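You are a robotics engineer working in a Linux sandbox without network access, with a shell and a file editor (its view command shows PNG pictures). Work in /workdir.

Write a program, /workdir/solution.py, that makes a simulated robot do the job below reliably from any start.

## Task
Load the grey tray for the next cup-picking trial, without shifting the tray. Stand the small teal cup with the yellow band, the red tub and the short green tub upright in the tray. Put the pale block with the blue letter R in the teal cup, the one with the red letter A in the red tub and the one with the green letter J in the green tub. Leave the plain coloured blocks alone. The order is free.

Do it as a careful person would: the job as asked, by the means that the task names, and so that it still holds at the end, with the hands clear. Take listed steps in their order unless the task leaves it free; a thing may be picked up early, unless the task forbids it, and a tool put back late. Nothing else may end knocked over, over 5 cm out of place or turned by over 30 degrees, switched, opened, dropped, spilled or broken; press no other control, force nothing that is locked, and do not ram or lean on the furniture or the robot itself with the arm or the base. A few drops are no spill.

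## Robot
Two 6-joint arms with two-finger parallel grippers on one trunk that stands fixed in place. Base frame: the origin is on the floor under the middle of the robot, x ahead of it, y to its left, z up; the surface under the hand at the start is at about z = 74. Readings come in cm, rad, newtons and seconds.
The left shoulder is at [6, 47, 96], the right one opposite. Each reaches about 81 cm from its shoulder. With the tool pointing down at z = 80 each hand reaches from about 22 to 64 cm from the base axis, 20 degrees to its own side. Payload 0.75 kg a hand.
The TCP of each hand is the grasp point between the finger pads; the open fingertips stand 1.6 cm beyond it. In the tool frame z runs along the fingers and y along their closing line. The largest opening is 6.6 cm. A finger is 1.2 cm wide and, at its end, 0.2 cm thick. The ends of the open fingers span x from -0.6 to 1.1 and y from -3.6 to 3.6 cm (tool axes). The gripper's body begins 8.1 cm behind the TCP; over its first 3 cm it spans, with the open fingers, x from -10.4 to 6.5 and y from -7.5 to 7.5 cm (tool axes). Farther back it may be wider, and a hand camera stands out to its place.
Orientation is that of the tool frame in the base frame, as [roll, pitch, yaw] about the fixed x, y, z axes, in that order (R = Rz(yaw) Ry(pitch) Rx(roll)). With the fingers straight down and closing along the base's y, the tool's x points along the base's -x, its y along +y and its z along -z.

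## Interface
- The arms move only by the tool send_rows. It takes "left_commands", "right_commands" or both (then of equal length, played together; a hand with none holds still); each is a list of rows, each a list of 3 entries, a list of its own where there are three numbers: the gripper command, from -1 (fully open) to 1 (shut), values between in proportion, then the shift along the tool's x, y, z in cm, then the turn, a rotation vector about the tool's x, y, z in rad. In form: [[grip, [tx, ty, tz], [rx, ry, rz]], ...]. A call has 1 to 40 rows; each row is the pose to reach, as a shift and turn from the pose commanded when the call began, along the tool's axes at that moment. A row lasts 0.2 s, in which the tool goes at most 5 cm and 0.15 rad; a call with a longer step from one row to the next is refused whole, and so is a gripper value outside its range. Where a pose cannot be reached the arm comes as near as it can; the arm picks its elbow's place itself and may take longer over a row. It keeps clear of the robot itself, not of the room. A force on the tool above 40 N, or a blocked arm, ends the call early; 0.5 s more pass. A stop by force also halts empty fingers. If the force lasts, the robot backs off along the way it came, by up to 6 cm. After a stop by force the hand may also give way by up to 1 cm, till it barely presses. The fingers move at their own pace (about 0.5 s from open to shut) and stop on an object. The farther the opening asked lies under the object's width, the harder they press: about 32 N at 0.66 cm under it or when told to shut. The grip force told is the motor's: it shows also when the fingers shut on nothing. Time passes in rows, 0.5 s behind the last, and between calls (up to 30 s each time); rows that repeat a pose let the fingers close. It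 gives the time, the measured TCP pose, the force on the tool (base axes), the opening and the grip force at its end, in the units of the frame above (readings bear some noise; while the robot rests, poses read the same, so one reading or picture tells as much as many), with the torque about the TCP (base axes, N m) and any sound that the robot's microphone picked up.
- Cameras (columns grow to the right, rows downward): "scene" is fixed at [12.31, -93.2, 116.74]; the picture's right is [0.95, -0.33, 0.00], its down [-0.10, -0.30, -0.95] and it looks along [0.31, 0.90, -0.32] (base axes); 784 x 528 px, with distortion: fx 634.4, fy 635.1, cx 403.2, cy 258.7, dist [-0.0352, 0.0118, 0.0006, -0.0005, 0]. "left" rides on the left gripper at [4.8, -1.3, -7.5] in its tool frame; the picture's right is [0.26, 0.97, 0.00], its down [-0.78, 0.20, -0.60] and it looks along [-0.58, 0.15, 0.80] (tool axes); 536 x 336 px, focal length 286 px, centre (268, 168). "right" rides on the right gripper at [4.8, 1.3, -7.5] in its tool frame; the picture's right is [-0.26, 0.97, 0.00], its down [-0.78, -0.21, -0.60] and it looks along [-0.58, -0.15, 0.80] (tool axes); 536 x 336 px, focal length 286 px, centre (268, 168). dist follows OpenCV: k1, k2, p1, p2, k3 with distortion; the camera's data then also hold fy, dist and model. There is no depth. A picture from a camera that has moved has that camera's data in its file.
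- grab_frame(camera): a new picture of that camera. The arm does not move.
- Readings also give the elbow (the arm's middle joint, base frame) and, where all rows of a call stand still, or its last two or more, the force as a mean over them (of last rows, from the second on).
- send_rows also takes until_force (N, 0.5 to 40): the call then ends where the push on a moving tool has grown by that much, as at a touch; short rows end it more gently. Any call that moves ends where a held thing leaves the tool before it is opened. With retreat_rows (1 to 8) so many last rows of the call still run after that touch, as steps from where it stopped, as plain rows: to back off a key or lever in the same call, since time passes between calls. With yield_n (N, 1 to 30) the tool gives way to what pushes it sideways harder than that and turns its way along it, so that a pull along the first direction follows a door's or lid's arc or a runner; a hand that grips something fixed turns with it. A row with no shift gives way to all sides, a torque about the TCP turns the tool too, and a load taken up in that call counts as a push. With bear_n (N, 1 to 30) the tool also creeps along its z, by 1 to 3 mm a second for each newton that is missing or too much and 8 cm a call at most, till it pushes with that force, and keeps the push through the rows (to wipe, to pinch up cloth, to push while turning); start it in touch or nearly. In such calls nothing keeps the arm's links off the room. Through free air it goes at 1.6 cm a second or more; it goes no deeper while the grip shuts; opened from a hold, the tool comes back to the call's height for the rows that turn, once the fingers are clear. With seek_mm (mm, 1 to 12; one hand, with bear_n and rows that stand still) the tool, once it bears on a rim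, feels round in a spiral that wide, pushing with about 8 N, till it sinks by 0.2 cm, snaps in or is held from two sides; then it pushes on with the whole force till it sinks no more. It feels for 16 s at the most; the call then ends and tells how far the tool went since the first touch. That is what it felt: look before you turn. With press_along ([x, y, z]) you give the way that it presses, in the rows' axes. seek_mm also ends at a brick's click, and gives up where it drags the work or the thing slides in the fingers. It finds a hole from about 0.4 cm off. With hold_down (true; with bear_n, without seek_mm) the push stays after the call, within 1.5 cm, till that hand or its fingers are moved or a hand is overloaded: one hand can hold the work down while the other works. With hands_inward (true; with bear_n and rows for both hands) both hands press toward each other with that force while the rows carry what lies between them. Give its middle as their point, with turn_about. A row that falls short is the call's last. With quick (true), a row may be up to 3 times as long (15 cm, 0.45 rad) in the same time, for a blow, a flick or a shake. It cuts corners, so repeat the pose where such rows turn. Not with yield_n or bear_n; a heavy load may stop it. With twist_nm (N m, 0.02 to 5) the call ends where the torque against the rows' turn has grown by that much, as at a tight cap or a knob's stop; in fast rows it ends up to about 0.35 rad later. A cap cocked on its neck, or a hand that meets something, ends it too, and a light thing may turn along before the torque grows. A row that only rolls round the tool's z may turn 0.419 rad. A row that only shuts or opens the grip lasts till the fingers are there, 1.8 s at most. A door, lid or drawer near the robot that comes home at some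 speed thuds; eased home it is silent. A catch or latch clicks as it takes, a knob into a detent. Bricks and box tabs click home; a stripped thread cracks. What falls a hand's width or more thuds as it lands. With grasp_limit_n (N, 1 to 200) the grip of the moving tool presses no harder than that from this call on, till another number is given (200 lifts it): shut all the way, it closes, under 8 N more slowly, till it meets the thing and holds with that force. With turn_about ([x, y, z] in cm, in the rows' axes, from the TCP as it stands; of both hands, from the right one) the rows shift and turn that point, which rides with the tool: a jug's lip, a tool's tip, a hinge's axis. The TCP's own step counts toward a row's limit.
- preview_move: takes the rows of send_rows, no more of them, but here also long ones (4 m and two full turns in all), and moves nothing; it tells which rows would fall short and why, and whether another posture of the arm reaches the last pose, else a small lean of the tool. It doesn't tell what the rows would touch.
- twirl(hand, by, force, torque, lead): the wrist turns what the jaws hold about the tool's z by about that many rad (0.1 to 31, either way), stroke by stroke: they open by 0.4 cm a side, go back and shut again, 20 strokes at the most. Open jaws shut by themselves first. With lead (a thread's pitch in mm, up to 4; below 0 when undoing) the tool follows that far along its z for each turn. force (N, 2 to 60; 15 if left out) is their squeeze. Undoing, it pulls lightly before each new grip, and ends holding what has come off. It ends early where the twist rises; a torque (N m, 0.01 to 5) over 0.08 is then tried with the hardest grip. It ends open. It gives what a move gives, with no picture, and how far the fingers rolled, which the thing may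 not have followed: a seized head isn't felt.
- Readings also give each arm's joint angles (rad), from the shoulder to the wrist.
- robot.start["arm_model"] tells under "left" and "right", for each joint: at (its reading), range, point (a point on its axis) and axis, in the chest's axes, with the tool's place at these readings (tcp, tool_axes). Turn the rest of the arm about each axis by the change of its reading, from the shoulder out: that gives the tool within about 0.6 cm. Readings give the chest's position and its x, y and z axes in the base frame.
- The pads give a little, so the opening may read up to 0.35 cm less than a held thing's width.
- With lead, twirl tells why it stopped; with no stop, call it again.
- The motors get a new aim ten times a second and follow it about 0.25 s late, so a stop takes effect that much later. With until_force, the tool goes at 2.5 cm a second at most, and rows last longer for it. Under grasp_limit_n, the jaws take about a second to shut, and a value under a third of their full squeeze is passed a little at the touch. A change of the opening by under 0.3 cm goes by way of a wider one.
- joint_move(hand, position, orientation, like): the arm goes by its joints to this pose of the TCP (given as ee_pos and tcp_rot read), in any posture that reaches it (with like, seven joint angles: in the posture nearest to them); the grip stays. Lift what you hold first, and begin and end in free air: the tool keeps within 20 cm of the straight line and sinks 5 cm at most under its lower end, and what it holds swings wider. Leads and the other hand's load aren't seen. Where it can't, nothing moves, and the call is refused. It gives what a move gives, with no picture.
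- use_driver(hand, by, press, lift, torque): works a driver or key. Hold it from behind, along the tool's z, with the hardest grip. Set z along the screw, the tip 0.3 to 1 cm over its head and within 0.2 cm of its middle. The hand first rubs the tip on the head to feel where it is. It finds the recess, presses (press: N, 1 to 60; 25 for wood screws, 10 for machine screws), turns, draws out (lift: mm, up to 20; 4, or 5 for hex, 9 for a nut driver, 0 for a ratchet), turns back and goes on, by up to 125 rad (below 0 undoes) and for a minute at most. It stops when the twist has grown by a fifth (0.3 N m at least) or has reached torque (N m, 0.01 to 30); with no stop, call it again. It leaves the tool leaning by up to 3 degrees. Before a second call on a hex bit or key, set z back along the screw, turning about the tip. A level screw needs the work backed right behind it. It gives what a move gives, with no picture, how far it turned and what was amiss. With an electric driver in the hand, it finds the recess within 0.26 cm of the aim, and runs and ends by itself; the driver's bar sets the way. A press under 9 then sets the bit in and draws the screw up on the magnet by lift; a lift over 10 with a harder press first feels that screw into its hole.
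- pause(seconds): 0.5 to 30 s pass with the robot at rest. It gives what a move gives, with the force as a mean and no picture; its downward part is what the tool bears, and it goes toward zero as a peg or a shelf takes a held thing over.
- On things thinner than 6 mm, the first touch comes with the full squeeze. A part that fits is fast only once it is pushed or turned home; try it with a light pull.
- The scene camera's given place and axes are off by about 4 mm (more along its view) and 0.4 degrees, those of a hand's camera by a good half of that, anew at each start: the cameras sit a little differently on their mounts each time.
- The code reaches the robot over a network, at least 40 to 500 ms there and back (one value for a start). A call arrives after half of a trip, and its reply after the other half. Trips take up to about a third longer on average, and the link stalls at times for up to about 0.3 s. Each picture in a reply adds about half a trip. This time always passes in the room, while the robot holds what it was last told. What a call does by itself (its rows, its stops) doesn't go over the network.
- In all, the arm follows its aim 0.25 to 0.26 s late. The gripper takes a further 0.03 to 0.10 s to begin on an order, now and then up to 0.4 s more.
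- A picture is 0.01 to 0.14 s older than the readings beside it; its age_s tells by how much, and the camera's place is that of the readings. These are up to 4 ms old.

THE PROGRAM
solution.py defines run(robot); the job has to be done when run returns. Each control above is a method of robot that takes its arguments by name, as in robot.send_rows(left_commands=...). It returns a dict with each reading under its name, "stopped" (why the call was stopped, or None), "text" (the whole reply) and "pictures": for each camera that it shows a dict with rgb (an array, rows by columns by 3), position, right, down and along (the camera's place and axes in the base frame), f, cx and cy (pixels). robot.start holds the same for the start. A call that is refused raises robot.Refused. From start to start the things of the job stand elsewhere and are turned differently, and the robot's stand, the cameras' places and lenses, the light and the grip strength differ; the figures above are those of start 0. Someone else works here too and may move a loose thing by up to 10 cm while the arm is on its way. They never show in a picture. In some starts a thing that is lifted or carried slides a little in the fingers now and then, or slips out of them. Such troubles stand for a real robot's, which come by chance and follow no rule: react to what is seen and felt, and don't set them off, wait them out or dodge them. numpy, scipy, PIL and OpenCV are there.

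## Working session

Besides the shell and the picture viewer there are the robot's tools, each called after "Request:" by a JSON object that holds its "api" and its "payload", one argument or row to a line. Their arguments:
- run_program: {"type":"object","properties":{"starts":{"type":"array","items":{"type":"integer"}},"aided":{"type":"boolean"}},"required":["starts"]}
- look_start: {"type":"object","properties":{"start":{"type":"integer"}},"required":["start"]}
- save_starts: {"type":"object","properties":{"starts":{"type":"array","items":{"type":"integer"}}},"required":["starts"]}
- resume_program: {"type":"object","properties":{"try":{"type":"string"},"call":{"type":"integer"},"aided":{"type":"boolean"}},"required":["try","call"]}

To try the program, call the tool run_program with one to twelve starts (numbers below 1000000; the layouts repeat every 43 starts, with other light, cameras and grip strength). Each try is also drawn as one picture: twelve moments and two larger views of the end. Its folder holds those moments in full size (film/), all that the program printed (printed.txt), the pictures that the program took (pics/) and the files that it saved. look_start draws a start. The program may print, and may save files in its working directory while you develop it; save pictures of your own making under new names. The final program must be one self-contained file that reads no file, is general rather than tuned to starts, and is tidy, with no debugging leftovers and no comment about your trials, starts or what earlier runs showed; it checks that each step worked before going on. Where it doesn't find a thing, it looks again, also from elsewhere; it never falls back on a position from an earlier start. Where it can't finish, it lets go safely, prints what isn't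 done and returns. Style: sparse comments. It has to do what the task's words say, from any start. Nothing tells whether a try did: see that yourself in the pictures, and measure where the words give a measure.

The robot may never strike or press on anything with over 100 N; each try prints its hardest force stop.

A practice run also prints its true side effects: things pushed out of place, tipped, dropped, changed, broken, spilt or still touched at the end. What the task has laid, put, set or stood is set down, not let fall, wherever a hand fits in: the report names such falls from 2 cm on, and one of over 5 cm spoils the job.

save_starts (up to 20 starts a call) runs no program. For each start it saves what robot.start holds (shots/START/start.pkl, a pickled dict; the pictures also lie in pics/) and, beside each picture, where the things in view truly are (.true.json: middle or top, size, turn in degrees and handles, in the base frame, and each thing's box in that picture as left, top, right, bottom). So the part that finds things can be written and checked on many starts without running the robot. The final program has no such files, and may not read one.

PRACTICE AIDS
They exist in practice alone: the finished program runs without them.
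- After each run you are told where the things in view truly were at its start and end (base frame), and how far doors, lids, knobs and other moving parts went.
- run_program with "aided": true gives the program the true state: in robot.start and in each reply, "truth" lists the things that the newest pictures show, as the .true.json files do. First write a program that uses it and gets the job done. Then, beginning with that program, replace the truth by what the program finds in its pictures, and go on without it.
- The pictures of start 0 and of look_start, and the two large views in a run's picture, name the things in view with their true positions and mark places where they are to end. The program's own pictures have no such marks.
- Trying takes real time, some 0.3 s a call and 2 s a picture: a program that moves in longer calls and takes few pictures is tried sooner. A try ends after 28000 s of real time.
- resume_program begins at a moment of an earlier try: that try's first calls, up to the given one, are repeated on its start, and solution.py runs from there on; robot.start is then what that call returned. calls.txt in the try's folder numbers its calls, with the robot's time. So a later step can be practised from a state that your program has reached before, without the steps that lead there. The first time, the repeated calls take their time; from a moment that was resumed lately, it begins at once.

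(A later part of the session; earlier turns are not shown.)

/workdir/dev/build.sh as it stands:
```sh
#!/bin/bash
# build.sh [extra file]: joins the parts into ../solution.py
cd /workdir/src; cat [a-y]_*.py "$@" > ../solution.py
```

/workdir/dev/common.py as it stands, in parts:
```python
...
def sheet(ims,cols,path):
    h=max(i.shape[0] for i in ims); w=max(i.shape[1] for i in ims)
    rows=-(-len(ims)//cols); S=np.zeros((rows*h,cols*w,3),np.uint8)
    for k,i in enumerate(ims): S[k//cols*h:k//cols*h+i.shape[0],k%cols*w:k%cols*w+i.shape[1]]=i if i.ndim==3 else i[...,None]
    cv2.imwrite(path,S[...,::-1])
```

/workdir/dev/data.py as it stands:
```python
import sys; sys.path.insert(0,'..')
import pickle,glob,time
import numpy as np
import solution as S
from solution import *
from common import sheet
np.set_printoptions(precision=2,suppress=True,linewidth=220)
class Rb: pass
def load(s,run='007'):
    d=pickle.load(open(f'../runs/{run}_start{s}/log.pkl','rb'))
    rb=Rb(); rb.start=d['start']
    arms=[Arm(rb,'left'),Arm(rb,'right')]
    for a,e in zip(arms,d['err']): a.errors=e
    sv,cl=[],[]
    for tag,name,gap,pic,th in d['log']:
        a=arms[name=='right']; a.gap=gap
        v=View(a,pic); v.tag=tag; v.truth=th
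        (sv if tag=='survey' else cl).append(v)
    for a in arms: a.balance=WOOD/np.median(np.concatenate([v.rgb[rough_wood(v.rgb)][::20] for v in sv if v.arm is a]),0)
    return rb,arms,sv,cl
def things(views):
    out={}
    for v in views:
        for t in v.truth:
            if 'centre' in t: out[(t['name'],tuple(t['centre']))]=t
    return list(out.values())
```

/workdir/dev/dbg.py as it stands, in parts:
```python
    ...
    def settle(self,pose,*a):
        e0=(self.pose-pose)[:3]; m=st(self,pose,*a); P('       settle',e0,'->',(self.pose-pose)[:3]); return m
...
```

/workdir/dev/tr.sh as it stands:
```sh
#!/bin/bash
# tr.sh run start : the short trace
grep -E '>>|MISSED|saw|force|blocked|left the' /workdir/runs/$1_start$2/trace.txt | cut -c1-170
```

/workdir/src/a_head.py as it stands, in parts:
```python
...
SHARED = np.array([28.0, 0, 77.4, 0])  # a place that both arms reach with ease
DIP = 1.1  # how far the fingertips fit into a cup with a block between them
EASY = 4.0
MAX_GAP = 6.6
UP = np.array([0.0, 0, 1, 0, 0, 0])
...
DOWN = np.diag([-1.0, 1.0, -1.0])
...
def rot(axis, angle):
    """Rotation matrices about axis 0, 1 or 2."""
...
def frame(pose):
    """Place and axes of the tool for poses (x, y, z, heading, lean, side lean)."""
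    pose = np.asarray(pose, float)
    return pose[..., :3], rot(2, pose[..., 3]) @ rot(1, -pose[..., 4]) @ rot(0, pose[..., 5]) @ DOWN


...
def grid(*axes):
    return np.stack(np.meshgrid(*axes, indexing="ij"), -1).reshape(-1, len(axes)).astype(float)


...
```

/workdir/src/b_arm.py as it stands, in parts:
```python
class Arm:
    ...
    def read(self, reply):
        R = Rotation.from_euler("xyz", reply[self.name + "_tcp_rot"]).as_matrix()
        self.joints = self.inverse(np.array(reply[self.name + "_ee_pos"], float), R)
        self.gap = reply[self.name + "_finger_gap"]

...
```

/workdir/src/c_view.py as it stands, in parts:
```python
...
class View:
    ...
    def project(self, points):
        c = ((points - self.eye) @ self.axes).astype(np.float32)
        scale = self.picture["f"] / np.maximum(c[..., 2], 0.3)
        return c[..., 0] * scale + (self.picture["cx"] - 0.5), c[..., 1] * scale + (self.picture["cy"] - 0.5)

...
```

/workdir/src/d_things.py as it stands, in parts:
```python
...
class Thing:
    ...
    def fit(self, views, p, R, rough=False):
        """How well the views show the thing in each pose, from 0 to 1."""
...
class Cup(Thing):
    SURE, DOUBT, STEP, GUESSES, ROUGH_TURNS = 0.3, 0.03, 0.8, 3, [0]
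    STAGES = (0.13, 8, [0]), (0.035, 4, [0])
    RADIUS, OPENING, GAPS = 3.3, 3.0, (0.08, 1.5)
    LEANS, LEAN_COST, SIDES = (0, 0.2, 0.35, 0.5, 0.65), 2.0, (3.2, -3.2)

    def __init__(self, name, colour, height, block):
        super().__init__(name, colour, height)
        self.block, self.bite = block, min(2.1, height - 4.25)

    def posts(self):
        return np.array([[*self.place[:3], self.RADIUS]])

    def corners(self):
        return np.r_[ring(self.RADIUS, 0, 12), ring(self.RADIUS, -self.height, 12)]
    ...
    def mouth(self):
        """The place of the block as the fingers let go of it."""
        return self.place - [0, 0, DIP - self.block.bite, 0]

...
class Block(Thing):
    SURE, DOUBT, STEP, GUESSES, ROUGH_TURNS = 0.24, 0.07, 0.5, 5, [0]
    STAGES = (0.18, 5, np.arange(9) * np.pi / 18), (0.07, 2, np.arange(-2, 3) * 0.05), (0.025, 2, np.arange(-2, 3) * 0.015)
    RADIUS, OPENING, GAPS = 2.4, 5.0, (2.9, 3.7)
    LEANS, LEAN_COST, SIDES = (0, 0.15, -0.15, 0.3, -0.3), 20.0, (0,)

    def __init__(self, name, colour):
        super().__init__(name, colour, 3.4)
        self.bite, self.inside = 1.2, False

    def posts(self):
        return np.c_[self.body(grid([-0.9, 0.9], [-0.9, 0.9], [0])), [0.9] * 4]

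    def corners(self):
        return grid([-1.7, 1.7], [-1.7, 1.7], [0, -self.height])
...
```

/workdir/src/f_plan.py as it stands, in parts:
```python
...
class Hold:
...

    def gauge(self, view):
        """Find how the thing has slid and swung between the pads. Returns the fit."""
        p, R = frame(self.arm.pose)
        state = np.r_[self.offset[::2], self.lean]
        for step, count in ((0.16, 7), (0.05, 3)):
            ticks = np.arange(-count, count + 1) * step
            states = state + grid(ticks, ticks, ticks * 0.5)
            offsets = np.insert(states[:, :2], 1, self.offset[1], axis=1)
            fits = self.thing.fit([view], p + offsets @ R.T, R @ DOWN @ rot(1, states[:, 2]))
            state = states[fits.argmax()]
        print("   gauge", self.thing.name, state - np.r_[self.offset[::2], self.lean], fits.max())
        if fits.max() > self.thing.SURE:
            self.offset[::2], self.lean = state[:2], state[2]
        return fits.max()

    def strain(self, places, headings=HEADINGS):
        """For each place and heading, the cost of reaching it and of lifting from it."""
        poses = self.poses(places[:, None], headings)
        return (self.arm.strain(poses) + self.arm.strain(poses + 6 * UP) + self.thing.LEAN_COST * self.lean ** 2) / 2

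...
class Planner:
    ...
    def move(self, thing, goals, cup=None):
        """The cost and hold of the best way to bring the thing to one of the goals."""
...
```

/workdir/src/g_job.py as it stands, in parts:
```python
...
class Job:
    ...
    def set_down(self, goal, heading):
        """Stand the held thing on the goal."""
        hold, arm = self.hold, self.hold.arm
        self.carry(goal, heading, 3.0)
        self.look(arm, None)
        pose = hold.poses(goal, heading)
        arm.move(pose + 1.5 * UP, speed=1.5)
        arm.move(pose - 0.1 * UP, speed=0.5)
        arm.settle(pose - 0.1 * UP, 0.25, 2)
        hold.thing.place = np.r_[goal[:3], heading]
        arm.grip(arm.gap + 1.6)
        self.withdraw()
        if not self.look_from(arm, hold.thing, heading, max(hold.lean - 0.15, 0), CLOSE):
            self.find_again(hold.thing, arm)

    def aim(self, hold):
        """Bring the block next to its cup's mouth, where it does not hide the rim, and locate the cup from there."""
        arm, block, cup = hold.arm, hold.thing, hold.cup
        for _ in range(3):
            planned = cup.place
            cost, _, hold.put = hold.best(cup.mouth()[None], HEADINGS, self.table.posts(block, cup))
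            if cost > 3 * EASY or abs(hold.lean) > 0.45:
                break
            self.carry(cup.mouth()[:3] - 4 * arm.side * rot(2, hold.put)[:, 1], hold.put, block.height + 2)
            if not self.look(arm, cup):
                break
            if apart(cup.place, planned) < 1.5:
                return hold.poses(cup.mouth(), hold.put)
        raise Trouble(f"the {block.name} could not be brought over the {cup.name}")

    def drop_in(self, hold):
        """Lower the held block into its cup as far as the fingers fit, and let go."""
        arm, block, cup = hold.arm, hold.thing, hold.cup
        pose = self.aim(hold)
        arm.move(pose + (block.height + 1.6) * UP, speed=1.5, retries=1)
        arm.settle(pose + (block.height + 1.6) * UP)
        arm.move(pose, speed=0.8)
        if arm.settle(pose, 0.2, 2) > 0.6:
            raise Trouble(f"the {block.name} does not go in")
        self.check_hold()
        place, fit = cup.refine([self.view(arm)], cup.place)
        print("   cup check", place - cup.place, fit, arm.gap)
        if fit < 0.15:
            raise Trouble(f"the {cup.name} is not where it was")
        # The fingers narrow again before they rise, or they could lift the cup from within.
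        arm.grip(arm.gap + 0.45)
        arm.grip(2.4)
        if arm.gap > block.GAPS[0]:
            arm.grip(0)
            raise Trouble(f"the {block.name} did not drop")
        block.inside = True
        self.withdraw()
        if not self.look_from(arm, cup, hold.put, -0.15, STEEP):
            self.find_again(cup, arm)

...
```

View /workdir/pics/v.png

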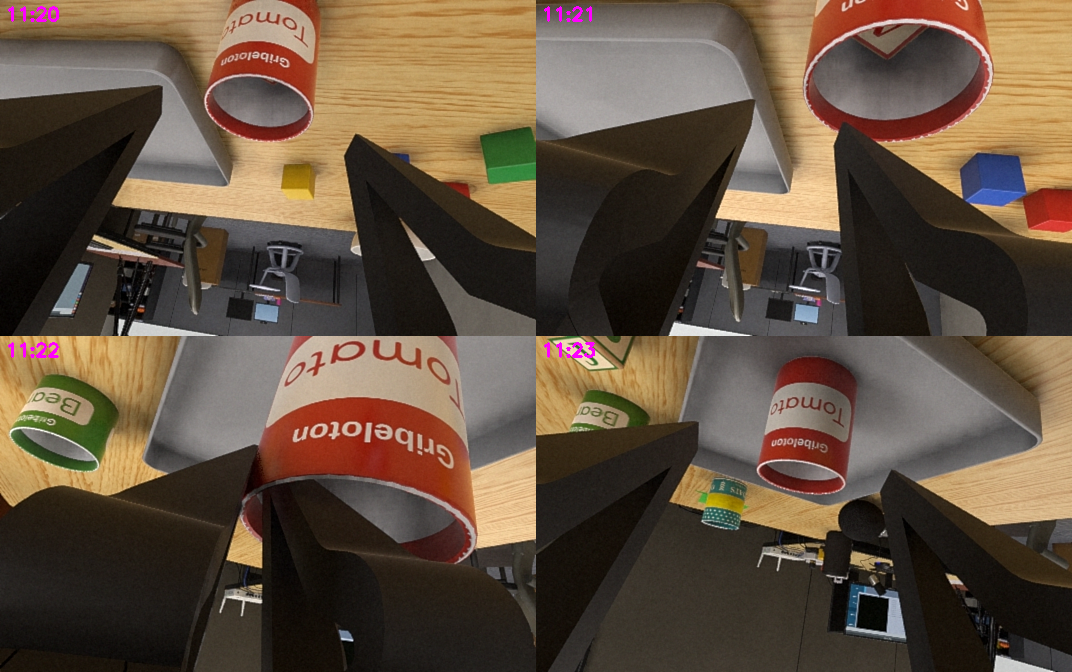

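```bash
cd /workdir/dev; cat anchor.py | head -50; python - <<'E'
import pickle
d=pickle.load(open('../runs/013_start11/log.pkl','rb'))
h,r=d['calls'][47]; print([k for k in r]); 
for h,r in d['calls']:
    if 120<r['time']<125: print(r['text'][:900].split('truth')[0],'\n')
E
```

```text
from ba import *
np.set_printoptions(precision=2,suppress=True,linewidth=200)
def pj(p,X,R,t): return proj(p,X,R,t)-0.5
def patch(P,R,t,c,z,half,S,yaw=0):
    g=(np.arange(int(2*half*S))+.5)/S-half; gx,gy=np.meshgrid(g,g)
    X=np.stack([c[0]+gx*np.cos(yaw)-gy*np.sin(yaw),c[1]+gx*np.sin(yaw)+gy*np.cos(yaw),np.full(gx.shape,z)],-1)
    L=[]
    for p,Rk,tk in zip(P,R,t):
        if np.linalg.norm(tk-[c[0],c[1],z])>42+half: continue
        uv=np.nan_to_num(pj(p,X,Rk,tk),nan=-99).astype(np.float32)
        im=cv2.remap(p['rgb'].astype(np.float32),uv[...,0],uv[...,1],cv2.INTER_CUBIC,borderValue=(0,0,0))
        dark=cv2.dilate(cv2.morphologyEx((p['rgb'].max(2)<62).astype(np.uint8),cv2.MORPH_OPEN,np.ones((9,9))),np.ones((7,7)))
        bad=cv2.remap(dark,uv[...,0],uv[...,1],cv2.INTER_NEAREST,borderValue=1)>0
        im[bad]=np.nan; L.append(im)
    import warnings; warnings.simplefilter('ignore')
    return np.nan_to_num(np.nanmedian(L,0))
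if __name__=='__main__':
  ims=[]
  for run in sys.argv[1:]:
    log=[l for l in pickle.load(open(f'../runs/{run}/log.pkl','rb')) if l[0]!='scene']
    R,t=pickle.load(open(f'/tmp/P_{run}.pkl','rb')); P=[l[2]['pictures'][l[0]] for l in log]
    th=[x for x in log[-1][2]['truth'] if 'tub' in x['name'] or 'cup' in x['name']]
    for rep in range(3):
      A=[];B=[]
      for x in th:
        if 'corn' in x['name']: continue
        S=20; im=patch(P,R,t,x['centre'],x['foot_top_z'][1],7,S)
        b=im[...,2]; rid=cv2.GaussianBlur(b,(0,0),1.5)-cv2.GaussianBlur(b,(0,0),4)
        best=[]
        for rad in np.arange(3.0,3.35,0.02):
            yy,xx=np.mgrid[-75:76,-75:76]; K=np.exp(-0.5*((np.hypot(xx,yy)-rad*S)/1.0)**2).astype(np.float32); K/=K.sum()
            C=cv2.filter2D(rid.astype(np.float32),-1,K); j=np.unravel_index(C.argmax(),C.shape); best.append((C.max(),rad,j))
        v,rad,j=max(best); c=np.array(x['centre'][:2])+(np.array(j[::-1])+.5)/S-7
        A.append(c);B.append(x['centre'][:2])
        if rep==2: print(x['name'],round(rad,2),c-B[-1],round(v,1))
        if rep==2 and run==sys.argv[1]: ims.append(cv2.resize(np.clip(im,0,255).astype(np.uint8)[50:-50,50:-50],(400,400)))
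      a=np.array(A)@[1,1j]; b=np.array(B)@[1,1j]; m=np.vdot(a-a.mean(),b-b.mean())/np.vdot(a-a.mean(),a-a.mean()); o=b.mean()-m*a.mean()
      G=Rot.from_euler('z',np.angle(m)).as_matrix(); R=G@R; w=m*(t[:,0]+1j*t[:,1])+o; t=np.stack([w.real,w.imag,74+(t[:,2]-74)*abs(m)],1)
    pickle.dump((R,t),open(f'/tmp/P_{run}.pkl','wb'))
    if run==sys.argv[1]:
      for x in log[-1][2]['truth']:
        if x['name']=='letter block': ims.append(np.clip(patch(P,R,t,x['centre'],77.4,2,100,np.radians(x['yaw'])),0,255).astype(np.uint8))
      x=[x for x in log[-1][2]['truth'] if x['name']=='grey tray' and 'centre' in x][0]
      for z in (77.5,74.3): ims.append(np.clip(patch(P,R,t,x['centre'],z,20,10,np.radians(x['yaw'])),0,255).astype(np.uint8))
  sheet(ims,4,'../pics/a.png')
['stopped', 'text', 'time', 'left_ee_pos', 'left_tcp_rot', 'left_contact_force', 'left_torque', 'left_finger_gap', 'left_finger_force', 'left_joint angles', 'left_elbow', 'right_ee_pos', 'right_tcp_rot', 'right_contact_force', 'right_torque', 'right_finger_gap', 'right_finger_force', 'right_joint angles', 'right_elbow', "left joints allow a turn about the tool's z of", 'chest position', 'chest axes', 'truth']
time: 120.7
left_ee_pos: [48.22, -3.47, 82.19]
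left_tcp_rot: [3.084, 0.834, 1.808]
left_contact_force: [2.3, -3.1, 12.1]
left_torque: [0.35, 0.13, -0.21]
left_finger_gap: 0.4
left_finger_force: 25.3
left_joint angles: [0.768, 0.86, 0.0, 1.251, 0.97, 0.435, -1.319]
left_elbow: [25.21, 28.51, 110.99]
right_ee_pos: [27.36, -44.35, 104.16]
right_tcp_rot: [-3.129, -0.019, 3.109]
right_contact_force: [2.0, -0.1, 0.3]
right_torque: [-0.04, 0.02, 0.01]
right_finger_gap: 6.6
right_finger_force: 0.1
right_joint angles: [0.131, -0.461, 0.0, 2.079, -0.009, 1.546, 0.164]
right_elbow: [-1.9, -48.11, 125.49]
left joints allow a turn about the tool's z of: [1.745, -4.363]
chest position: [-0.02, 0.0, 96.01]
chest axes: [[1.0, 0.0, 0.0002], [0.0, 1.0, 0.0], [-0.0002, 0.0, 1.0]] 

time: 121.6
left_ee_pos: [48.19, -3.55, 82.11]
left_tcp_rot: [3.077, 0.834, 1.806]
left_contact_force: [4.3, -4.6, 15.0]
left_torque: [0.41, 0.05, -0.19]
left_finger_gap: 0.4
left_finger_force: 25.1
left_joint angles: [0.771, 0.86, 0.0, 1.253, 0.969, 0.426, -1.316]
left_elbow: [25.1, 28.4, 110.99]
right_ee_pos: [27.35, -44.35, 104.16]
right_tcp_rot: [-3.129, -0.019, 3.109]
right_contact_force: [3.3, 0.4, -0.5]
right_torque: [0.0, 0.01, 0.04]
right_finger_gap: 6.6
right_finger_force: 0.0
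right_joint angles: [0.131, -0.461, 0.0, 2.079, -0.009, 1.546, 0.164]
right_elbow: [-1.9, -48.11, 125.49]
left joints allow a turn about the tool's z of: [1.745, -4.363]
chest position: [-0.03, 0.0, 96.01]
chest axes: [[1.0, 0.0, 0.0003], [0.0, 1.0, 0.0], [-0.0003, 0.0, 1.0]] 

time: 122.7
left_ee_pos: [47.95, -3.59, 81.99]
left_tcp_rot: [3.074, 0.832, 1.798]
left_contact_force: [1.0, -2.6, 19.2]
left_torque: [0.15, -0.12, -0.11]
left_finger_gap: 0.42
left_finger_force: 25.0
left_joint angles: [0.775, 0.86, 0.0, 1.258, 0.974, 0.422, -1.326]
left_elbow: [24.98, 28.39, 110.99]
right_ee_pos: [27.35, -44.35, 104.17]
right_tcp_rot: [-3.129, -0.019, 3.109]
right_contact_force: [2.5, 0.2, 0.3]
right_torque: [0.01, 0.03, 0.01]
right_finger_gap: 6.6
right_finger_force: 0.0
right_joint angles: [0.131, -0.461, 0.0, 2.079, -0.009, 1.546, 0.164]
right_elbow: [-1.99, -48.12, 125.5]
left joints allow a turn about the tool's z of: [1.745, -4.363]
chest position: [-0.04, 0.0, 96.01]
chest axes: [[1.0, 0.0, 0.0005], [0.0, 1.0, 0.0], [-0.0005, 0.0, 1.0]] 

time: 124.0
left_ee_pos: [47.48, -2.56, 78.79]
left_tcp_rot: [3.119, 0.78, 1.841]
left_contact_force: [3.7, -3.4, 5.0]
left_mean force: [2.01, -2.32, 6.68]
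left_torque: [-0.04, -0.11, 0.05]
left_finger_gap: 2.02
left_finger_force: 0.2
left_joint angles: [0.77, 0.901, 0.0, 1.272, 0.958, 0.422, -1.306]
left_elbow: [25.51, 28.11, 110.01]
right_ee_pos: [27.35, -44.35, 104.17]
right_tcp_rot: [-3.129, -0.019, 3.109]
right_contact_force: [2.3, 1.1, -0.3]
right_mean force: [2.08, 0.3, 0.3]
right_torque: [-0.02, 0.01, 0.07]
right_finger_gap: 6.6
right_finger_force: 0.1
right_joint angles: [0.131, -0.461, 0.0, 2.079, -0.009, 1.546, 0.164]
right_elbow: [-1.99, -48.12, 125.5]
left joints allow a turn about the tool's z of: [1.745, -4.363]
chest position: [0.0, 0.0, 96.01]
chest axes: [[1.0, 0.0, 0.0], [0.0, 1.0, 0.0], [0.0, 0.0, 1.0]] 
```

```bash
cd /workdir; python - <<'E'
def sub(f,*pairs):
    s=open('src/'+f).read()
    for a,b in pairs:
        assert a in s,(f,a)
        s=s.replace(a,b)
    open('src/'+f,'w').write(s)
sub('a_head.py',("DIP = 1.1  # how far the fingertips fit into a cup with a block between them\n",""))
sub('d_things.py',
("        self.block, self.bite = block, min(2.1, height - 4.25)\n","""        self.block, self.bite = block, min(2.1, height - 4.25)
        self.dip = min(1.2, height - 4.8)  # how far the fingertips go in with the block between them
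"""),
("[0, 0, DIP - self.block.bite, 0]","[0, 0, self.dip - self.block.bite, 0]"),
("self.bite, self.inside = 1.2, False","self.bite, self.inside = 1.7, False"),
("(0, 0.2, 0.35, 0.5, 0.65), 2.0, (3.2, -3.2)\n","(0, 0.2, 0.35, 0.5, 0.65), 2.0, (3.2, -3.2)\n    SWINGS = False\n"),
("20.0, (0,)\n","20.0, (0,)\n    SWINGS = True\n"),
)
s=open('src/f_plan.py').read()
old=s[s.index('    def gauge('):s.index('    def strain(self, places')]
s=s.replace(old,'''    def gauge(self, view):
        """Find how far the thing has slid and swung between the pads."""
        p, R = frame(self.arm.pose)
        for step, count in ((0.16, 7), (0.05, 3)):
            ticks = np.arange(-count, count + 1) * step
            free = ticks if self.thing.SWINGS else [0]
            changes = grid(free, [0], ticks, free)
            offsets = self.offset + changes[:, :3] @ frame([0, 0, 0, 0, self.lean, 0])[1]
            leans = self.lean + changes[:, 3] / 2
            fits = self.thing.fit([view], p + offsets @ R.T, R @ DOWN @ rot(1, leans))
            print("   gauge", self.thing.name, changes[fits.argmax()], fits.max())
            if fits.max() > self.thing.SURE:
                self.offset, self.lean = offsets[fits.argmax()], leans[fits.argmax()]

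''')
open('src/f_plan.py','w').write(s)
sub('g_job.py',
("""        arm.move(pose + 1.5 * UP, speed=1.5)
        arm.move(pose - 0.1 * UP, speed=0.5)
        arm.settle(pose - 0.1 * UP, 0.25, 2)
""","""        arm.move(pose + 1.5 * UP, speed=1.5)
        arm.settle(pose + 1.5 * UP, 0.4, 1)
        arm.move(pose - 0.2 * UP, speed=0.5)
"""),
("""        arm.move(pose + (block.height + 1.6) * UP, speed=1.5, retries=1)
        arm.settle(pose + (block.height + 1.6) * UP)
        arm.move(pose, speed=0.8)
        if arm.settle(pose, 0.2, 2) > 0.6:
""","""        arm.move(pose + (block.height + 0.8) * UP, speed=1.5, retries=1)
        arm.settle(pose + (block.height + 0.8) * UP)
        arm.move(pose, speed=0.8)
        if arm.settle(pose, 0.3, 1) > 0.7:
"""),
("hold.put, block.height + 2)","hold.put, block.height + 1.5)"),
)
E
cd dev; ./build.sh ../dev/dbg.py; cd ..; python -c "import solution"
```

```text
(no output)
```

Request:
{"api": "run_program", "payload": {
  "starts": [11,15,16,17,18,19,9,12],
  "aided": true
}}

```text
start 11: the program ran to its end; ended at 262 s after 165 calls; force stops 0; side effects: none; picture: runs/014_start11/film.png
truly, at the start (base frame, cm): green bean tub middle [38.6, -24.5, 76.8], turned 127.0 degrees; grey tray top [57.0, -11.0, 74.3], turned -90.0 degrees; letter block middle [38.5, -9.8, 75.7], turned 44.0 degrees; small cup middle [56.0, -40.5, 78.0], turned 48.0 degrees; letter block middle [26.3, -18.7, 75.7], turned -60.0 degrees; red tomato tub middle [43.6, 12.0, 78.0], turned 1.0 degrees; letter block middle [35.3, 10.9, 75.7], turned -165.0 degrees; grey tray middle [57.0, -11.0, 75.7], turned -90.0 degrees
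truly, at the end (base frame, cm): green bean tub middle [51.7, -11.0, 77.2], turned 164.0 degrees; grey tray top [57.0, -11.0, 74.3], turned -90.0 degrees; letter block middle [52.0, -11.0, 76.6], turned 71.0 degrees; small cup middle [51.4, -19.3, 78.4], turned 67.0 degrees; red tomato tub middle [51.8, -2.4, 78.4], turned -58.0 degrees; letter block middle [51.6, -2.4, 76.6], turned 174.0 degrees
truly, parts that move: microphone mute button slides from 0 (shut) to 2 (open) mm: -0 at the start, -0 to -0 on the way, -0 at the end; speaker volume up button slides from 0 (shut) to 2 (open) mm: -0 at the start, -0 to -0 on the way, -0 at the end; speaker play button slides from 0 (shut) to 2 (open) mm: -0 at the start, -0 to -0 on the way, -0 at the end; speaker volume down button slides from 0 (shut) to 2 (open) mm: -0 at the start, -0 to -0 on the way, -0 at the end; speaker power button slides from 0 (shut) to 2 (open) mm: -0 at the start, -0 to -0 on the way, -0 at the end
Done: the three cups stand in the tray, each with its block.

start 15: the program ran to its end; ended at 288 s after 157 calls; force stops 0; side effects: none; picture: runs/014_start15/film.png
truly, at the start (base frame, cm): green bean tub middle [52.4, -31.4, 76.8], turned -79.0 degrees; grey tray top [57.0, -11.0, 74.3], turned -90.0 degrees; letter block middle [28.9, -0.9, 75.7], turned 1.0 degrees; small cup middle [45.3, -42.3, 78.0], turned -137.0 degrees; letter block middle [33.7, -24.1, 75.7], turned 133.0 degrees; red tomato tub middle [53.8, 24.3, 78.0], turned 11.0 degrees; letter block middle [28.7, 4.0, 75.7], turned 89.0 degrees; grey tray middle [57.0, -11.0, 75.7], turned -90.0 degrees; yellow wooden block middle [68.0, 14.0, 76.0], turned -76.0 degrees; blue wooden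 block middle [63.0, 25.0, 76.0], turned -93.0 degrees
truly, at the end (base frame, cm): green bean tub middle [51.6, -10.7, 77.2], turned -28.0 degrees; grey tray top [57.0, -11.0, 74.3], turned -90.0 degrees; letter block middle [51.6, -11.2, 76.6], turned -19.0 degrees; small cup middle [51.6, -19.4, 78.4], turned -123.0 degrees; letter block middle [51.3, -19.5, 76.6], turned 106.0 degrees; red tomato tub middle [51.4, -2.6, 78.4], turned -64.0 degrees; letter block middle [51.7, -3.0, 76.6], turned 83.0 degrees; yellow corn tub middle [58.0, 47.0, 76.8], turned -60.0 degrees; green wooden block middle [57.0, 35.0, 76.0], turned -59.0 degrees
Done: the three cups stand in the tray, each with its block.

start 16: the program ran to its end; ended at 854 s after 518 calls; force stops 0; side effects: none; picture: runs/014_start16/film.png
truly, at the start (base frame, cm): green bean tub middle [21.1, -40.8, 76.8], turned -75.0 degrees; grey tray top [49.9, -12.2, 74.3], turned 180.0 degrees; letter block middle [22.2, -17.6, 75.7], turned 137.0 degrees; small cup middle [49.4, -30.2, 78.0], turned 63.0 degrees; letter block middle [24.1, -29.6, 75.7], turned 102.0 degrees; red tomato tub middle [38.7, 11.4, 78.0], turned 2.0 degrees; letter block middle [20.8, -2.7, 75.7], turned -174.0 degrees; grey tray middle [49.9, -12.2, 75.7], turned 180.0 degrees; yellow wooden block middle [58.0, 9.0, 76.0], turned -76.0 degrees; blue wooden block middle [53.0, 20.0, 76.0], turned -93.0 degrees; foam windscreen middle [67.0, -31.7, 77.7], turned -26.0 degrees; green wooden block middle [47.0, 30.0, 76.0], turned -59.0 degrees; microphone middle [72.5, -34.4, 76.8], turned -26.0 degrees
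truly, at the end (base frame, cm): green bean tub middle [38.0, -33.9, 76.8], turned -134.0 degrees; grey tray top [49.9, -12.2, 74.3], turned 180.0 degrees; letter block middle [22.2, -17.6, 75.7], turned 137.0 degrees; small cup middle [45.7, -17.6, 78.4], turned 79.0 degrees; red tomato tub middle [41.4, -6.5, 78.4], turned 4.0 degrees; letter block middle [41.0, -5.9, 76.6], turned -49.0 degrees; yellow corn tub middle [48.0, 42.0, 76.8], turned -60.0 degrees; green wooden block middle [47.0, 30.0, 76.0], turned -59.0 degrees; sponge middle [47.0, 63.0, 75.6]
truly, parts that move: microphone mute button slides from 0 (shut) to 2 (open) mm: -0 at the start, -0 to -0 on the way, -0 at the end
Not done: the green tub does not stand in the tray.
Not done: the block J is not in the green tub.

start 17: the program ran to its end; ended at 268 s after 151 calls; force stops 0; side effects: none; picture: runs/014_start17/film.png
truly, at the start (base frame, cm): green bean tub middle [42.1, -35.8, 76.8], turned 8.0 degrees; grey tray top [51.4, -15.8, 74.3], turned -169.0 degrees; letter block middle [39.8, 3.9, 75.7], turned -167.0 degrees; small cup middle [48.5, -48.0, 78.0], turned -144.0 degrees; letter block middle [26.1, -20.4, 75.7], turned -10.0 degrees; red tomato tub middle [47.4, 25.2, 78.0], turned 66.0 degrees; letter block middle [30.1, 13.8, 75.7], turned 139.0 degrees; grey tray middle [51.4, -15.8, 75.7], turned -169.0 degrees; yellow wooden block middle [68.0, 14.0, 76.0], turned -76.0 degrees; blue wooden block middle [63.0, 25.0, 76.0], turned -93.0 degrees
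truly, at the end (base frame, cm): green bean tub middle [49.8, -10.4, 77.2], turned 28.0 degrees; grey tray top [51.4, -15.8, 74.3], turned -169.0 degrees; letter block middle [49.9, -10.6, 76.6], turned 38.0 degrees; small cup middle [48.1, -21.9, 78.4], turned -108.0 degrees; letter block middle [47.7, -22.0, 76.6], turned -55.0 degrees; red tomato tub middle [40.8, -12.1, 78.4], turned -42.0 degrees; yellow corn tub middle [58.0, 47.0, 76.8], turned -60.0 degrees; green wooden block middle [57.0, 35.0, 76.0], turned -59.0 degrees
truly, parts that move: microphone mute button slides from 0 (shut) to 2 (open) mm: -0 at the start, -0 to -0 on the way, -0 at the end
Done: the three cups stand in the tray, each with its block.

start 18: the program ran to its end; ended at 255 s after 147 calls; force stops 0; side effects: none; picture: runs/014_start18/film.png
truly, at the start (base frame, cm): green bean tub middle [22.2, -26.4, 76.8], turned -107.0 degrees; grey tray top [47.0, -11.0, 74.3], turned -90.0 degrees; letter block middle [21.7, -6.9, 75.7], turned 163.0 degrees; small cup middle [45.8, -46.9, 78.0], turned -88.0 degrees; letter block middle [27.7, -12.2, 75.7], turned 144.0 degrees; red tomato tub middle [40.9, 24.8, 78.0], turned -30.0 degrees; letter block middle [35.9, 11.2, 75.7], turned -157.0 degrees; grey tray middle [47.0, -11.0, 75.7], turned -90.0 degrees; yellow wooden block middle [58.0, 14.0, 76.0], turned -76.0 degrees
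truly, at the end (base frame, cm): green bean tub middle [46.7, -11.1, 77.2], turned -138.0 degrees; grey tray top [47.0, -11.0, 74.3], turned -90.0 degrees; letter block middle [46.9, -11.5, 76.6], turned 151.0 degrees; small cup middle [41.1, -19.5, 78.4], turned -51.0 degrees; letter block middle [41.2, -19.5, 76.6], turned 130.0 degrees; red tomato tub middle [41.4, -2.1, 78.4], turned -6.0 degrees; letter block middle [41.7, -2.0, 76.6], turned -106.0 degrees; green wooden block middle [47.0, 35.0, 76.0], turned -59.0 degrees; blue wooden block middle [53.0, 25.0, 76.0], turned -93.0 degrees; red wooden block middle [60.0, 35.0, 76.0], turned -90.0 degrees
truly, parts that move: microphone mute button slides from 0 (shut) to 2 (open) mm: -0 at the start, -0 to -0 on the way, -0 at the end
Done: the three cups stand in the tray, each with its block.

start 19: the program ran to its end; ended at 301 s after 161 calls; force stops 1, the hardest at 40 N; side effects: none; picture: runs/014_start19/film.png
truly, at the start (base frame, cm): green bean tub middle [25.1, -43.6, 76.8], turned 27.0 degrees; grey tray top [52.0, -16.0, 74.3], turned -90.0 degrees; letter block middle [26.6, 0.1, 75.7], turned -14.0 degrees; small cup middle [47.2, -48.8, 78.0], turned -58.0 degrees; letter block middle [29.1, -15.3, 75.7], turned -81.0 degrees; red tomato tub middle [43.3, 5.6, 78.0], turned -57.0 degrees; letter block middle [33.0, 8.8, 75.7], turned -28.0 degrees; yellow corn tub middle [53.0, 42.0, 76.8], turned -60.0 degrees; green wooden block middle [52.0, 30.0, 76.0], turned -59.0 degrees; sponge middle [52.0, 63.0, 75.6]; red wooden block middle [65.0, 30.0, 76.0], turned -90.0 degrees; blue wooden block middle [58.0, 20.0, 76.0], turned -93.0 degrees; grey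 tray middle [52.0, -16.0, 75.7], turned -90.0 degrees
truly, at the end (base frame, cm): green bean tub middle [52.0, -16.0, 77.2], turned 27.0 degrees; grey tray top [52.0, -16.0, 74.3], turned -90.0 degrees; letter block middle [51.8, -16.0, 76.6], turned -90.0 degrees; small cup middle [46.7, -24.5, 78.4], turned -25.0 degrees; red tomato tub middle [46.7, -7.5, 78.4], turned -67.0 degrees; letter block middle [46.2, -7.2, 76.6], turned -30.0 degrees; yellow corn tub middle [53.0, 42.0, 76.8], turned -60.0 degrees; green wooden block middle [52.0, 30.0, 76.0], turned -59.0 degrees; sponge middle [52.0, 63.0, 75.6]
truly, parts that move: microphone mute button slides from 0 (shut) to 2 (open) mm: -0 at the start, -0 to -0 on the way, -0 at the end; speaker play button slides from 0 (shut) to 2 (open) mm: -0 at the start, -0 to -0 on the way, -0 at the end; speaker volume up button slides from 0 (shut) to 2 (open) mm: -0 at the start, -0 to -0 on the way, -0 at the end; speaker volume down button slides from 0 (shut) to 2 (open) mm: -0 at the start, -0 to -0 on the way, -0 at the end; yellow pole clamp slides from -547 (shut) to 514 (open) mm: -0 at the start, -0 to -0 on the way, -0 at the end
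Done: the three cups stand in the tray, each with its block.

start 9: the program ran to its end; ended at 310 s after 153 calls; force stops 0; side effects: none; picture: runs/014_start9/film.png
truly, at the start (base frame, cm): green bean tub middle [27.3, -38.0, 76.8], turned 1.0 degrees; grey tray top [52.3, -6.6, 74.3], turned 0.0 degrees; letter block middle [23.3, -7.4, 75.7], turned -62.0 degrees; small cup middle [53.3, -35.0, 78.0], turned 133.0 degrees; letter block middle [25.0, -21.6, 75.7], turned 103.0 degrees; red tomato tub middle [42.2, 12.5, 78.0], turned 68.0 degrees; letter block middle [29.2, 4.0, 75.7], turned -53.0 degrees; grey tray middle [52.3, -6.6, 75.7], turned 0.0 degrees
truly, at the end (base frame, cm): green bean tub middle [56.7, -12.0, 77.2], turned -37.0 degrees; grey tray top [52.3, -6.6, 74.3], turned 0.0 degrees; letter block middle [56.2, -11.9, 76.6], turned -109.0 degrees; small cup middle [48.2, -12.2, 78.4], turned 152.0 degrees; red tomato tub middle [43.8, -1.1, 78.4], turned 87.0 degrees; letter block middle [43.4, -1.1, 76.6], turned -13.0 degrees; green wooden block middle [52.0, 35.0, 76.0], turned -59.0 degrees
truly, parts that move: microphone mute button slides from 0 (shut) to 2 (open) mm: -0 at the start, -0 to -0 on the way, -0 at the end
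Trying again: the block J is not where it was
Done: the three cups stand in the tray, each with its block.

start 12: the program ran to its end; ended at 292 s after 160 calls; force stops 0; side effects: none; picture: runs/014_start12/film.png
truly, at the start (base frame, cm): green bean tub middle [39.3, -36.4, 76.8], turned 133.0 degrees; grey tray top [61.3, -3.5, 74.3], turned -89.0 degrees; letter block middle [32.1, -3.2, 75.7], turned -148.0 degrees; small cup middle [51.1, -26.5, 78.0], turned -169.0 degrees; letter block middle [39.9, -17.1, 75.7], turned -54.0 degrees; red tomato tub middle [54.2, 29.2, 78.0], turned -110.0 degrees; letter block middle [44.6, 14.8, 75.7], turned 159.0 degrees; grey tray middle [61.3, -3.5, 75.7], turned -89.0 degrees
truly, at the end (base frame, cm): green bean tub middle [56.0, -3.6, 77.2], turned -134.0 degrees; grey tray top [61.3, -3.5, 74.3], turned -89.0 degrees; letter block middle [55.9, -3.2, 76.6], turned -65.0 degrees; small cup middle [55.8, -12.0, 78.4], turned -133.0 degrees; red tomato tub middle [55.6, 4.8, 78.4], turned -165.0 degrees; letter block middle [55.2, 5.4, 76.6], turned 125.0 degrees; green wooden block middle [62.0, 40.0, 76.0], turned -59.0 degrees
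truly, parts that move: yellow pole clamp slides from -547 (shut) to 514 (open) mm: -0 at the start, -0 to -0 on the way, -0 at the end
Done: the three cups stand in the tray, each with its block.
```

```bash
cd /workdir; dev/tr.sh 014 16 | grep 'plan' | head -12; grep -h -B2 -A3 force runs/014_start19/trace.txt | cut -c1-260; cd dev; python inhand.py 014 11 15 17 18 19 9 12 | awk '{print}' | cut -c1-110
```

```text
>> plan block A left 3.41 0.3 0.0 [39.06 11.21 82.6   0.  ] 3.251125578789226 5.340707511102648
>> plan red tub left 0.63 0.35 -3.2 [41.58 -6.77 82.4   0.  ] 5.654866776461628 5.654866776461628
>> plan block R right 0.76 0 0.0 [ 49.63 -30.45  82.6    0.  ] 3.351125578789226 0.3141592653589793
>> plan teal cup right 0.0 0 3.2 [ 45.67 -17.84  82.4    0.  ] 0.3141592653589793 0.6283185307179586
>> plan green tub right 3.37 0 3.2 [ 28.  -38.   79.6   0. ] 1.2566370614359172 0.3141592653589793
>> plan green tub right 3.09 0 3.2 [ 32.  -36.   79.6   0. ] 0.3141592653589793 0.3141592653589793
>> plan green tub right 3.09 0 -3.2 [ 28.  -36.   79.6   0. ] 0.6283185307179586 0.6283185307179586
>> plan green tub right 3.09 0 -3.2 [ 32.  -34.   79.6   0. ] 0.6283185307179586 0.6283185307179586
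>> plan green tub right 3.09 0 -3.2 [ 36.  -32.   79.6   0. ] 0.6283185307179586 0.6283185307179586
>> plan green tub right 3.09 0 -3.2 [ 32.  -32.   79.6   0. ] 0.6283185307179586 0.6283185307179586
>> plan green tub right 3.09 0 -3.2 [ 36.  -30.   79.6   0. ] 0.6283185307179586 0.6283185307179586
>> plan green tub right 3.09 0 -3.2 [ 36.  -34.   79.6   0. ] 0.6283185307179586 0.6283185307179586
>>    gauge block A [0.   0.   0.05 0.  ] 0.7852820945879411
       saw red tub [43.35  4.75 82.1   0.  ] [0.82] None
 100.2 l n 6 [43.37  4.54 86.39] gap 3.29 F[-15.2  17.4  -3.9] stopped in row 5 (left hand): the force on the tool passed its limit at 40 N (the readings are from after the stop); the commanded pose is now the measured one letter bl [42.5, 4.3, 84.9] y-17.0 t4
 101.8 l n 4 [43.87  5.84 85.83] gap 3.29 F[ 26.2 -28.8  -1.3]  letter bl [43.0, 5.6, 84.4] y-17.0 t5
 103.0 l n 2 [44.09  5.88 86.57] gap 3.29 F[ 13.1 -13.5  -4.7]  letter bl [43.2, 5.6, 85.1] y-16.0 t5
       settle [-0.14 -0.05 -0.86] -> [ 0.09 -0.01 -0.09]
11 letter bl t85 dz [ 0.  -0.1  0.3  0.4  0.4  0.4  0.4  0.4] dx max 0.2 tilt 1.0
11 red tomat t115 dz [ 0.  -0.1 -0.1 -0.   0.1  0. ] dx max 0.3 tilt 6.0
11 letter bl t144 dz [ 0.  -0.  -0.  -0.  -0.  -0.  -0.1 -0. ] dx max 0.2 tilt 1.0
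11 small cup t178 dz [ 0. -0.  0.  0.  0.] dx max 0.1 tilt 1.0
11 letter bl t204 dz [ 0.  -0.  -0.1 -0.1 -0.  -0.1] dx max 0.1 tilt 2.0
11 green bea t234 dz [ 0.  -0.1 -0.  -0.1 -0.1] dx max 0.1 tilt 1.0
15 letter bl t90 dz [ 0.  -0.  -0.1  0.1  0.1  0.2  0.1  0.1  0.1  0.1] dx max 0.2 tilt 6.0
15 red tomat t127 dz [ 0.   0.   0.1 -0.3 -0.2 -0.2] dx max 0.3 tilt 2.0
15 letter bl t159 dz [0.  0.1 0.  0.1 0.1 0.1 0.1] dx max 0.2 tilt 1.0
15 small cup t192 dz [ 0.   0.1  0.   0.1 -0. ] dx max 0.1 tilt 1.0
15 letter bl t221 dz [ 0.  -0.  -0.   0.1  0.2  0.1  0.1] dx max 0.6 tilt 1.0
15 green bea t256 dz [ 0.   0.1  0.1  0.1 -0.  -0.1] dx max 0.2 tilt 2.0
17 letter bl t84 dz [ 0.  -0.  -0.1 -0.1 -0.1] dx max 0.1 tilt 2.0
17 red tomat t113 dz [0.  0.1 0.  0.1 0.1 0.1 0.1] dx max 0.4 tilt 8.0
17 letter bl t145 dz [0.  0.1 0.2 0.2 0.1] dx max 0.6 tilt 1.0
17 small cup t174 dz [ 0.   0.  -0.   0.1  0.   0. ] dx max 0.3 tilt 2.0
17 letter bl t205 dz [0.  0.2 1.1 1.1 1.  1.  1. ] dx max 0.5 tilt 3.0
17 green bea t239 dz [ 0.  -0.  -0.  -0.  -0.1] dx max 0.2 tilt 1.0
18 letter bl t84 dz [ 0.  -0.1 -0.   0.   0. ] dx max 0.1 tilt 3.0
18 red tomat t112 dz [0. 0. 0. 0. 0.] dx max 0.4 tilt 1.0
18 letter bl t140 dz [ 0.   0.1 -0.  -0.  -0. ] dx max 0.4 tilt 1.0
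18 small cup t172 dz [0.  0.1 0.1 0.1 0. ] dx max 0.2 tilt 1.0
18 letter bl t197 dz [0.  0.1 0.3 0.2 0.2 0.2] dx max 0.2 tilt 2.0
18 green bea t226 dz [0.  0.1 0.1 0.2 0.1] dx max 0.4 tilt 2.0
19 letter bl t92 dz [ 0.  -0.  -0.  -0.   0.1  0.   0.1  0.   0. ] dx max 0.1 tilt 5.0
19 red tomat t136 dz [ 0.  -0.  -0.   0.2  0.1  0.1  0.1] dx max 0.3 tilt 6.0
19 letter bl t166 dz [ 0.  -0.1  0.1  0.1  0.1] dx max 0.7 tilt 2.0
19 small cup t199 dz [ 0.   0.   0.  -0.   0.  -0.1] dx max 0.0 tilt 1.0
19 letter bl t229 dz [ 0.   0.  -0.   0.1 -0.  -0.   0.1 -0. ] dx max 0.5 tilt 3.0
19 green bea t268 dz [ 0.  -0.   0.   0.   0.1] dx max 0.5 tilt 1.0
9 letter bl t93 dz [ 0.  -0.  -0.   0.6  0.5  0.6  0.5] dx max 0.1 tilt 5.0
9 red tomat t128 dz [0.  0.  0.  0.1 0.  0.1 0. ] dx max 0.1 tilt 1.0
9 letter bl t166 dz [0.  0.  0.6 0.7 0.6 0.6] dx max 0.4 tilt 1.0
9 small cup t203 dz [0.  0.5 0.5 0.4 0.5 0.4] dx max 0.1 tilt 2.0
9 letter bl t241 dz [0.  0.  0.1 0.2 0.6] dx max 0.2 tilt 7.0
9 green bea t276 dz [0.  0.1 0.1 0.1 0.1] dx max 0.2 tilt 1.0
12 letter bl t87 dz [ 0.  -0.1 -0.1 -0.1  0.1  0.1  0.1] dx max 0.1 tilt 9.0
12 red tomat t119 dz [ 0.  -0.  -0.   0.1 -0.   0. ] dx max 0.2 tilt 3.0
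12 letter bl t154 dz [ 0.  -0.1  0.1  0.1  0.   0. ] dx max 0.1 tilt 2.0
12 small cup t185 dz [ 0.   0.   0.1 -0.1 -0.1 -0. ] dx max 0.1 tilt 1.0
12 letter bl t214 dz [ 0.  -0.1  0.1  0.2  0.1  0.2  0.2  0.2] dx max 0.2 tilt 4.0
12 green bea t249 dz [ 0.  -0.  -0.2 -0.2 -0.2] dx max 0.0 tilt 2.0
```

```bash
cd /workdir/dev; cat e21.py | head -40; python - <<'E'
import cv2
from common import sheet
import pickle,numpy as np
d=pickle.load(open('../runs/014_start16/log.pkl','rb'))
sc=np.array(d['start']['pictures']['scene']['rgb'])[150:486,0:536]
sheet([sc]+[np.array(d['log'][k][3]['rgb']) for k in (0,7,10,14,15)],3,'../pics/v.png')
E
```

```text
from data import *
ims=[]
for s in [int(x) for x in sys.argv[1:]]:
    rb,arms,sv,cl=load(s)
    T=Table(); t0=time.time(); T.chart(sv); t1=time.time()
    print(s,[(t.name,None if t.place is None else round(float(t.fit_upright(sv,t.place[None])[0]),2)) for t in T.things()],len(T.clutter),round(t1-t0,1))
    im=np.full((62*6,104*6,3),255,np.uint8); pt=lambda p:(int((42-p[1])*6),int((76-p[0])*6))
    for p in T.bare: cv2.circle(im,pt(p),1,(180,180,180),-1)
    for p in T.posts(): cv2.circle(im,pt(p),int(p[3]*6),tuple(int(c) for c in cv2.applyColorMap(np.uint8([[(p[2]-74)*23]]),cv2.COLORMAP_JET)[0,0][::-1]),-1)
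    for t in things(sv): cv2.drawMarker(im,pt(t['centre']),(0,0,0),0,8)
    P=Planner(arms,T)
    for k in range(9):
        un=[c for c in T.cups if not (T.in_tray(c) and c.block.inside)]
        if not un: break
        t0=time.time(); cost,h=P.next_move(un[0])
        if h is None: print('   none'); break
        print(f'   {h.thing.name:9s} {h.arm.name:5s} cost {cost:.2f} lean {h.lean} side {h.offset[1]} from {h.thing.place[:2]} to {h.goal[:2]} pick {wrap(h.pick):.2f} put {wrap(h.put):.2f}', 'in' if h.cup else '',round(time.time()-t0,1))
        cv2.arrowedLine(im,pt(h.thing.place),pt(h.goal),(0,0,0),1,tipLength=.05)
        if h.cup: h.thing.inside=True
        else: h.thing.place=h.goal
    ims.append(im)
sheet(ims,3,f'../pics/p{sys.argv[1]}.png')
```

View /workdir/pics/v.png

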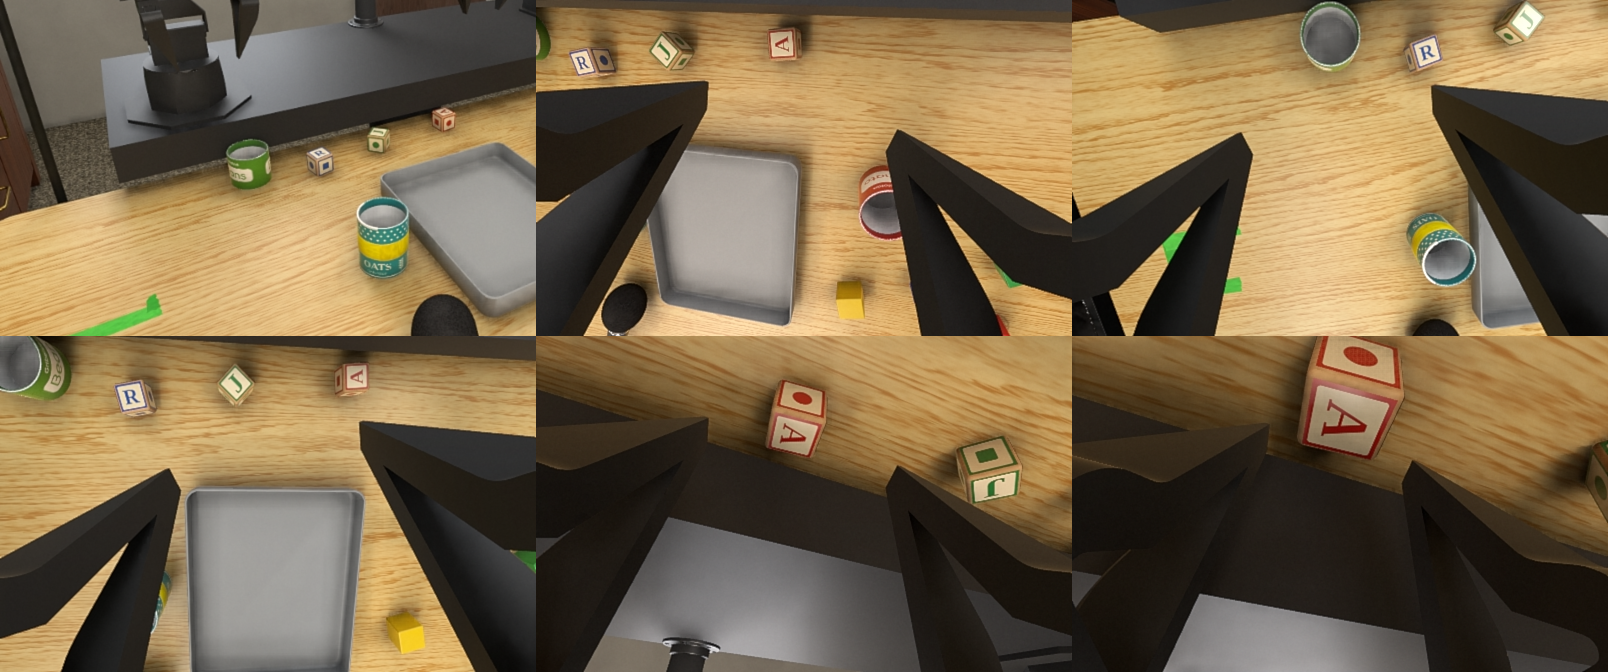

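```bash
cd /workdir/dev; cat > e24.py <<'E'
from data import *
rb,arms,sv,cl=load(16,'014'); V=sv+cl
# pixel on the top edge / bottom edge of the front face, picked from the picture
def ray(v,u,w):
    d=v.axes@np.array([(u-v.picture['cx']+.5)/v.picture['f'],(w-v.picture['cy']+.5)/v.picture['f'],1]); return v.eye[[0,2]],d[[0,2]]
def meet(rs):
    A=np.array([[d[1],-d[0]]/np.linalg.norm(d) for e,d in rs]); b=np.array([a@e for a,(e,d) in zip(A,rs)]); x=np.linalg.lstsq(A,b,rcond=None)[0]; return x,A@x-b
print('top',meet([ray(V[14],200,194),ray(V[14],350,218),ray(V[15],200,269),ray(V[15],330,293),ray(V[0],300,12)]))
print('bottom',meet([ray(V[14],230,117),ray(V[14],340,140),ray(V[15],200,119),ray(V[15],330,152),ray(V[0],300,18),ray(V[10],450,19),ray(V[7],150,24)]))
ims=[]
for k in (0,7,10,14,15,16):
    v=V[k]; im=v.rgb.copy()
    for x,z,c in ((18,83,(255,0,255)),(18,77,(0,255,255))):
        P=np.array([[x,y,z] for y in np.arange(-60,60,1.)]); u,w=v.project(P); ok=((P-v.eye)@v.axes[:,2])>2
        for a,b in zip(u[ok],w[ok]): cv2.circle(im,(int(a),int(b)),1,c,-1)
    ims.append(np.clip((im/255.)**0.6*255,0,255).astype(np.uint8))
sheet(ims,3,'../pics/v.png')
E
python e24.py
```

```text
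top (array([18.65, 83.45]), array([-0.18,  0.6 , -0.17, -0.17, -0.14]))
bottom (array([17.94, 76.37]), array([ 0.  ,  0.88, -0.49, -0.19,  0.23, -0.18, -0.26]))
```

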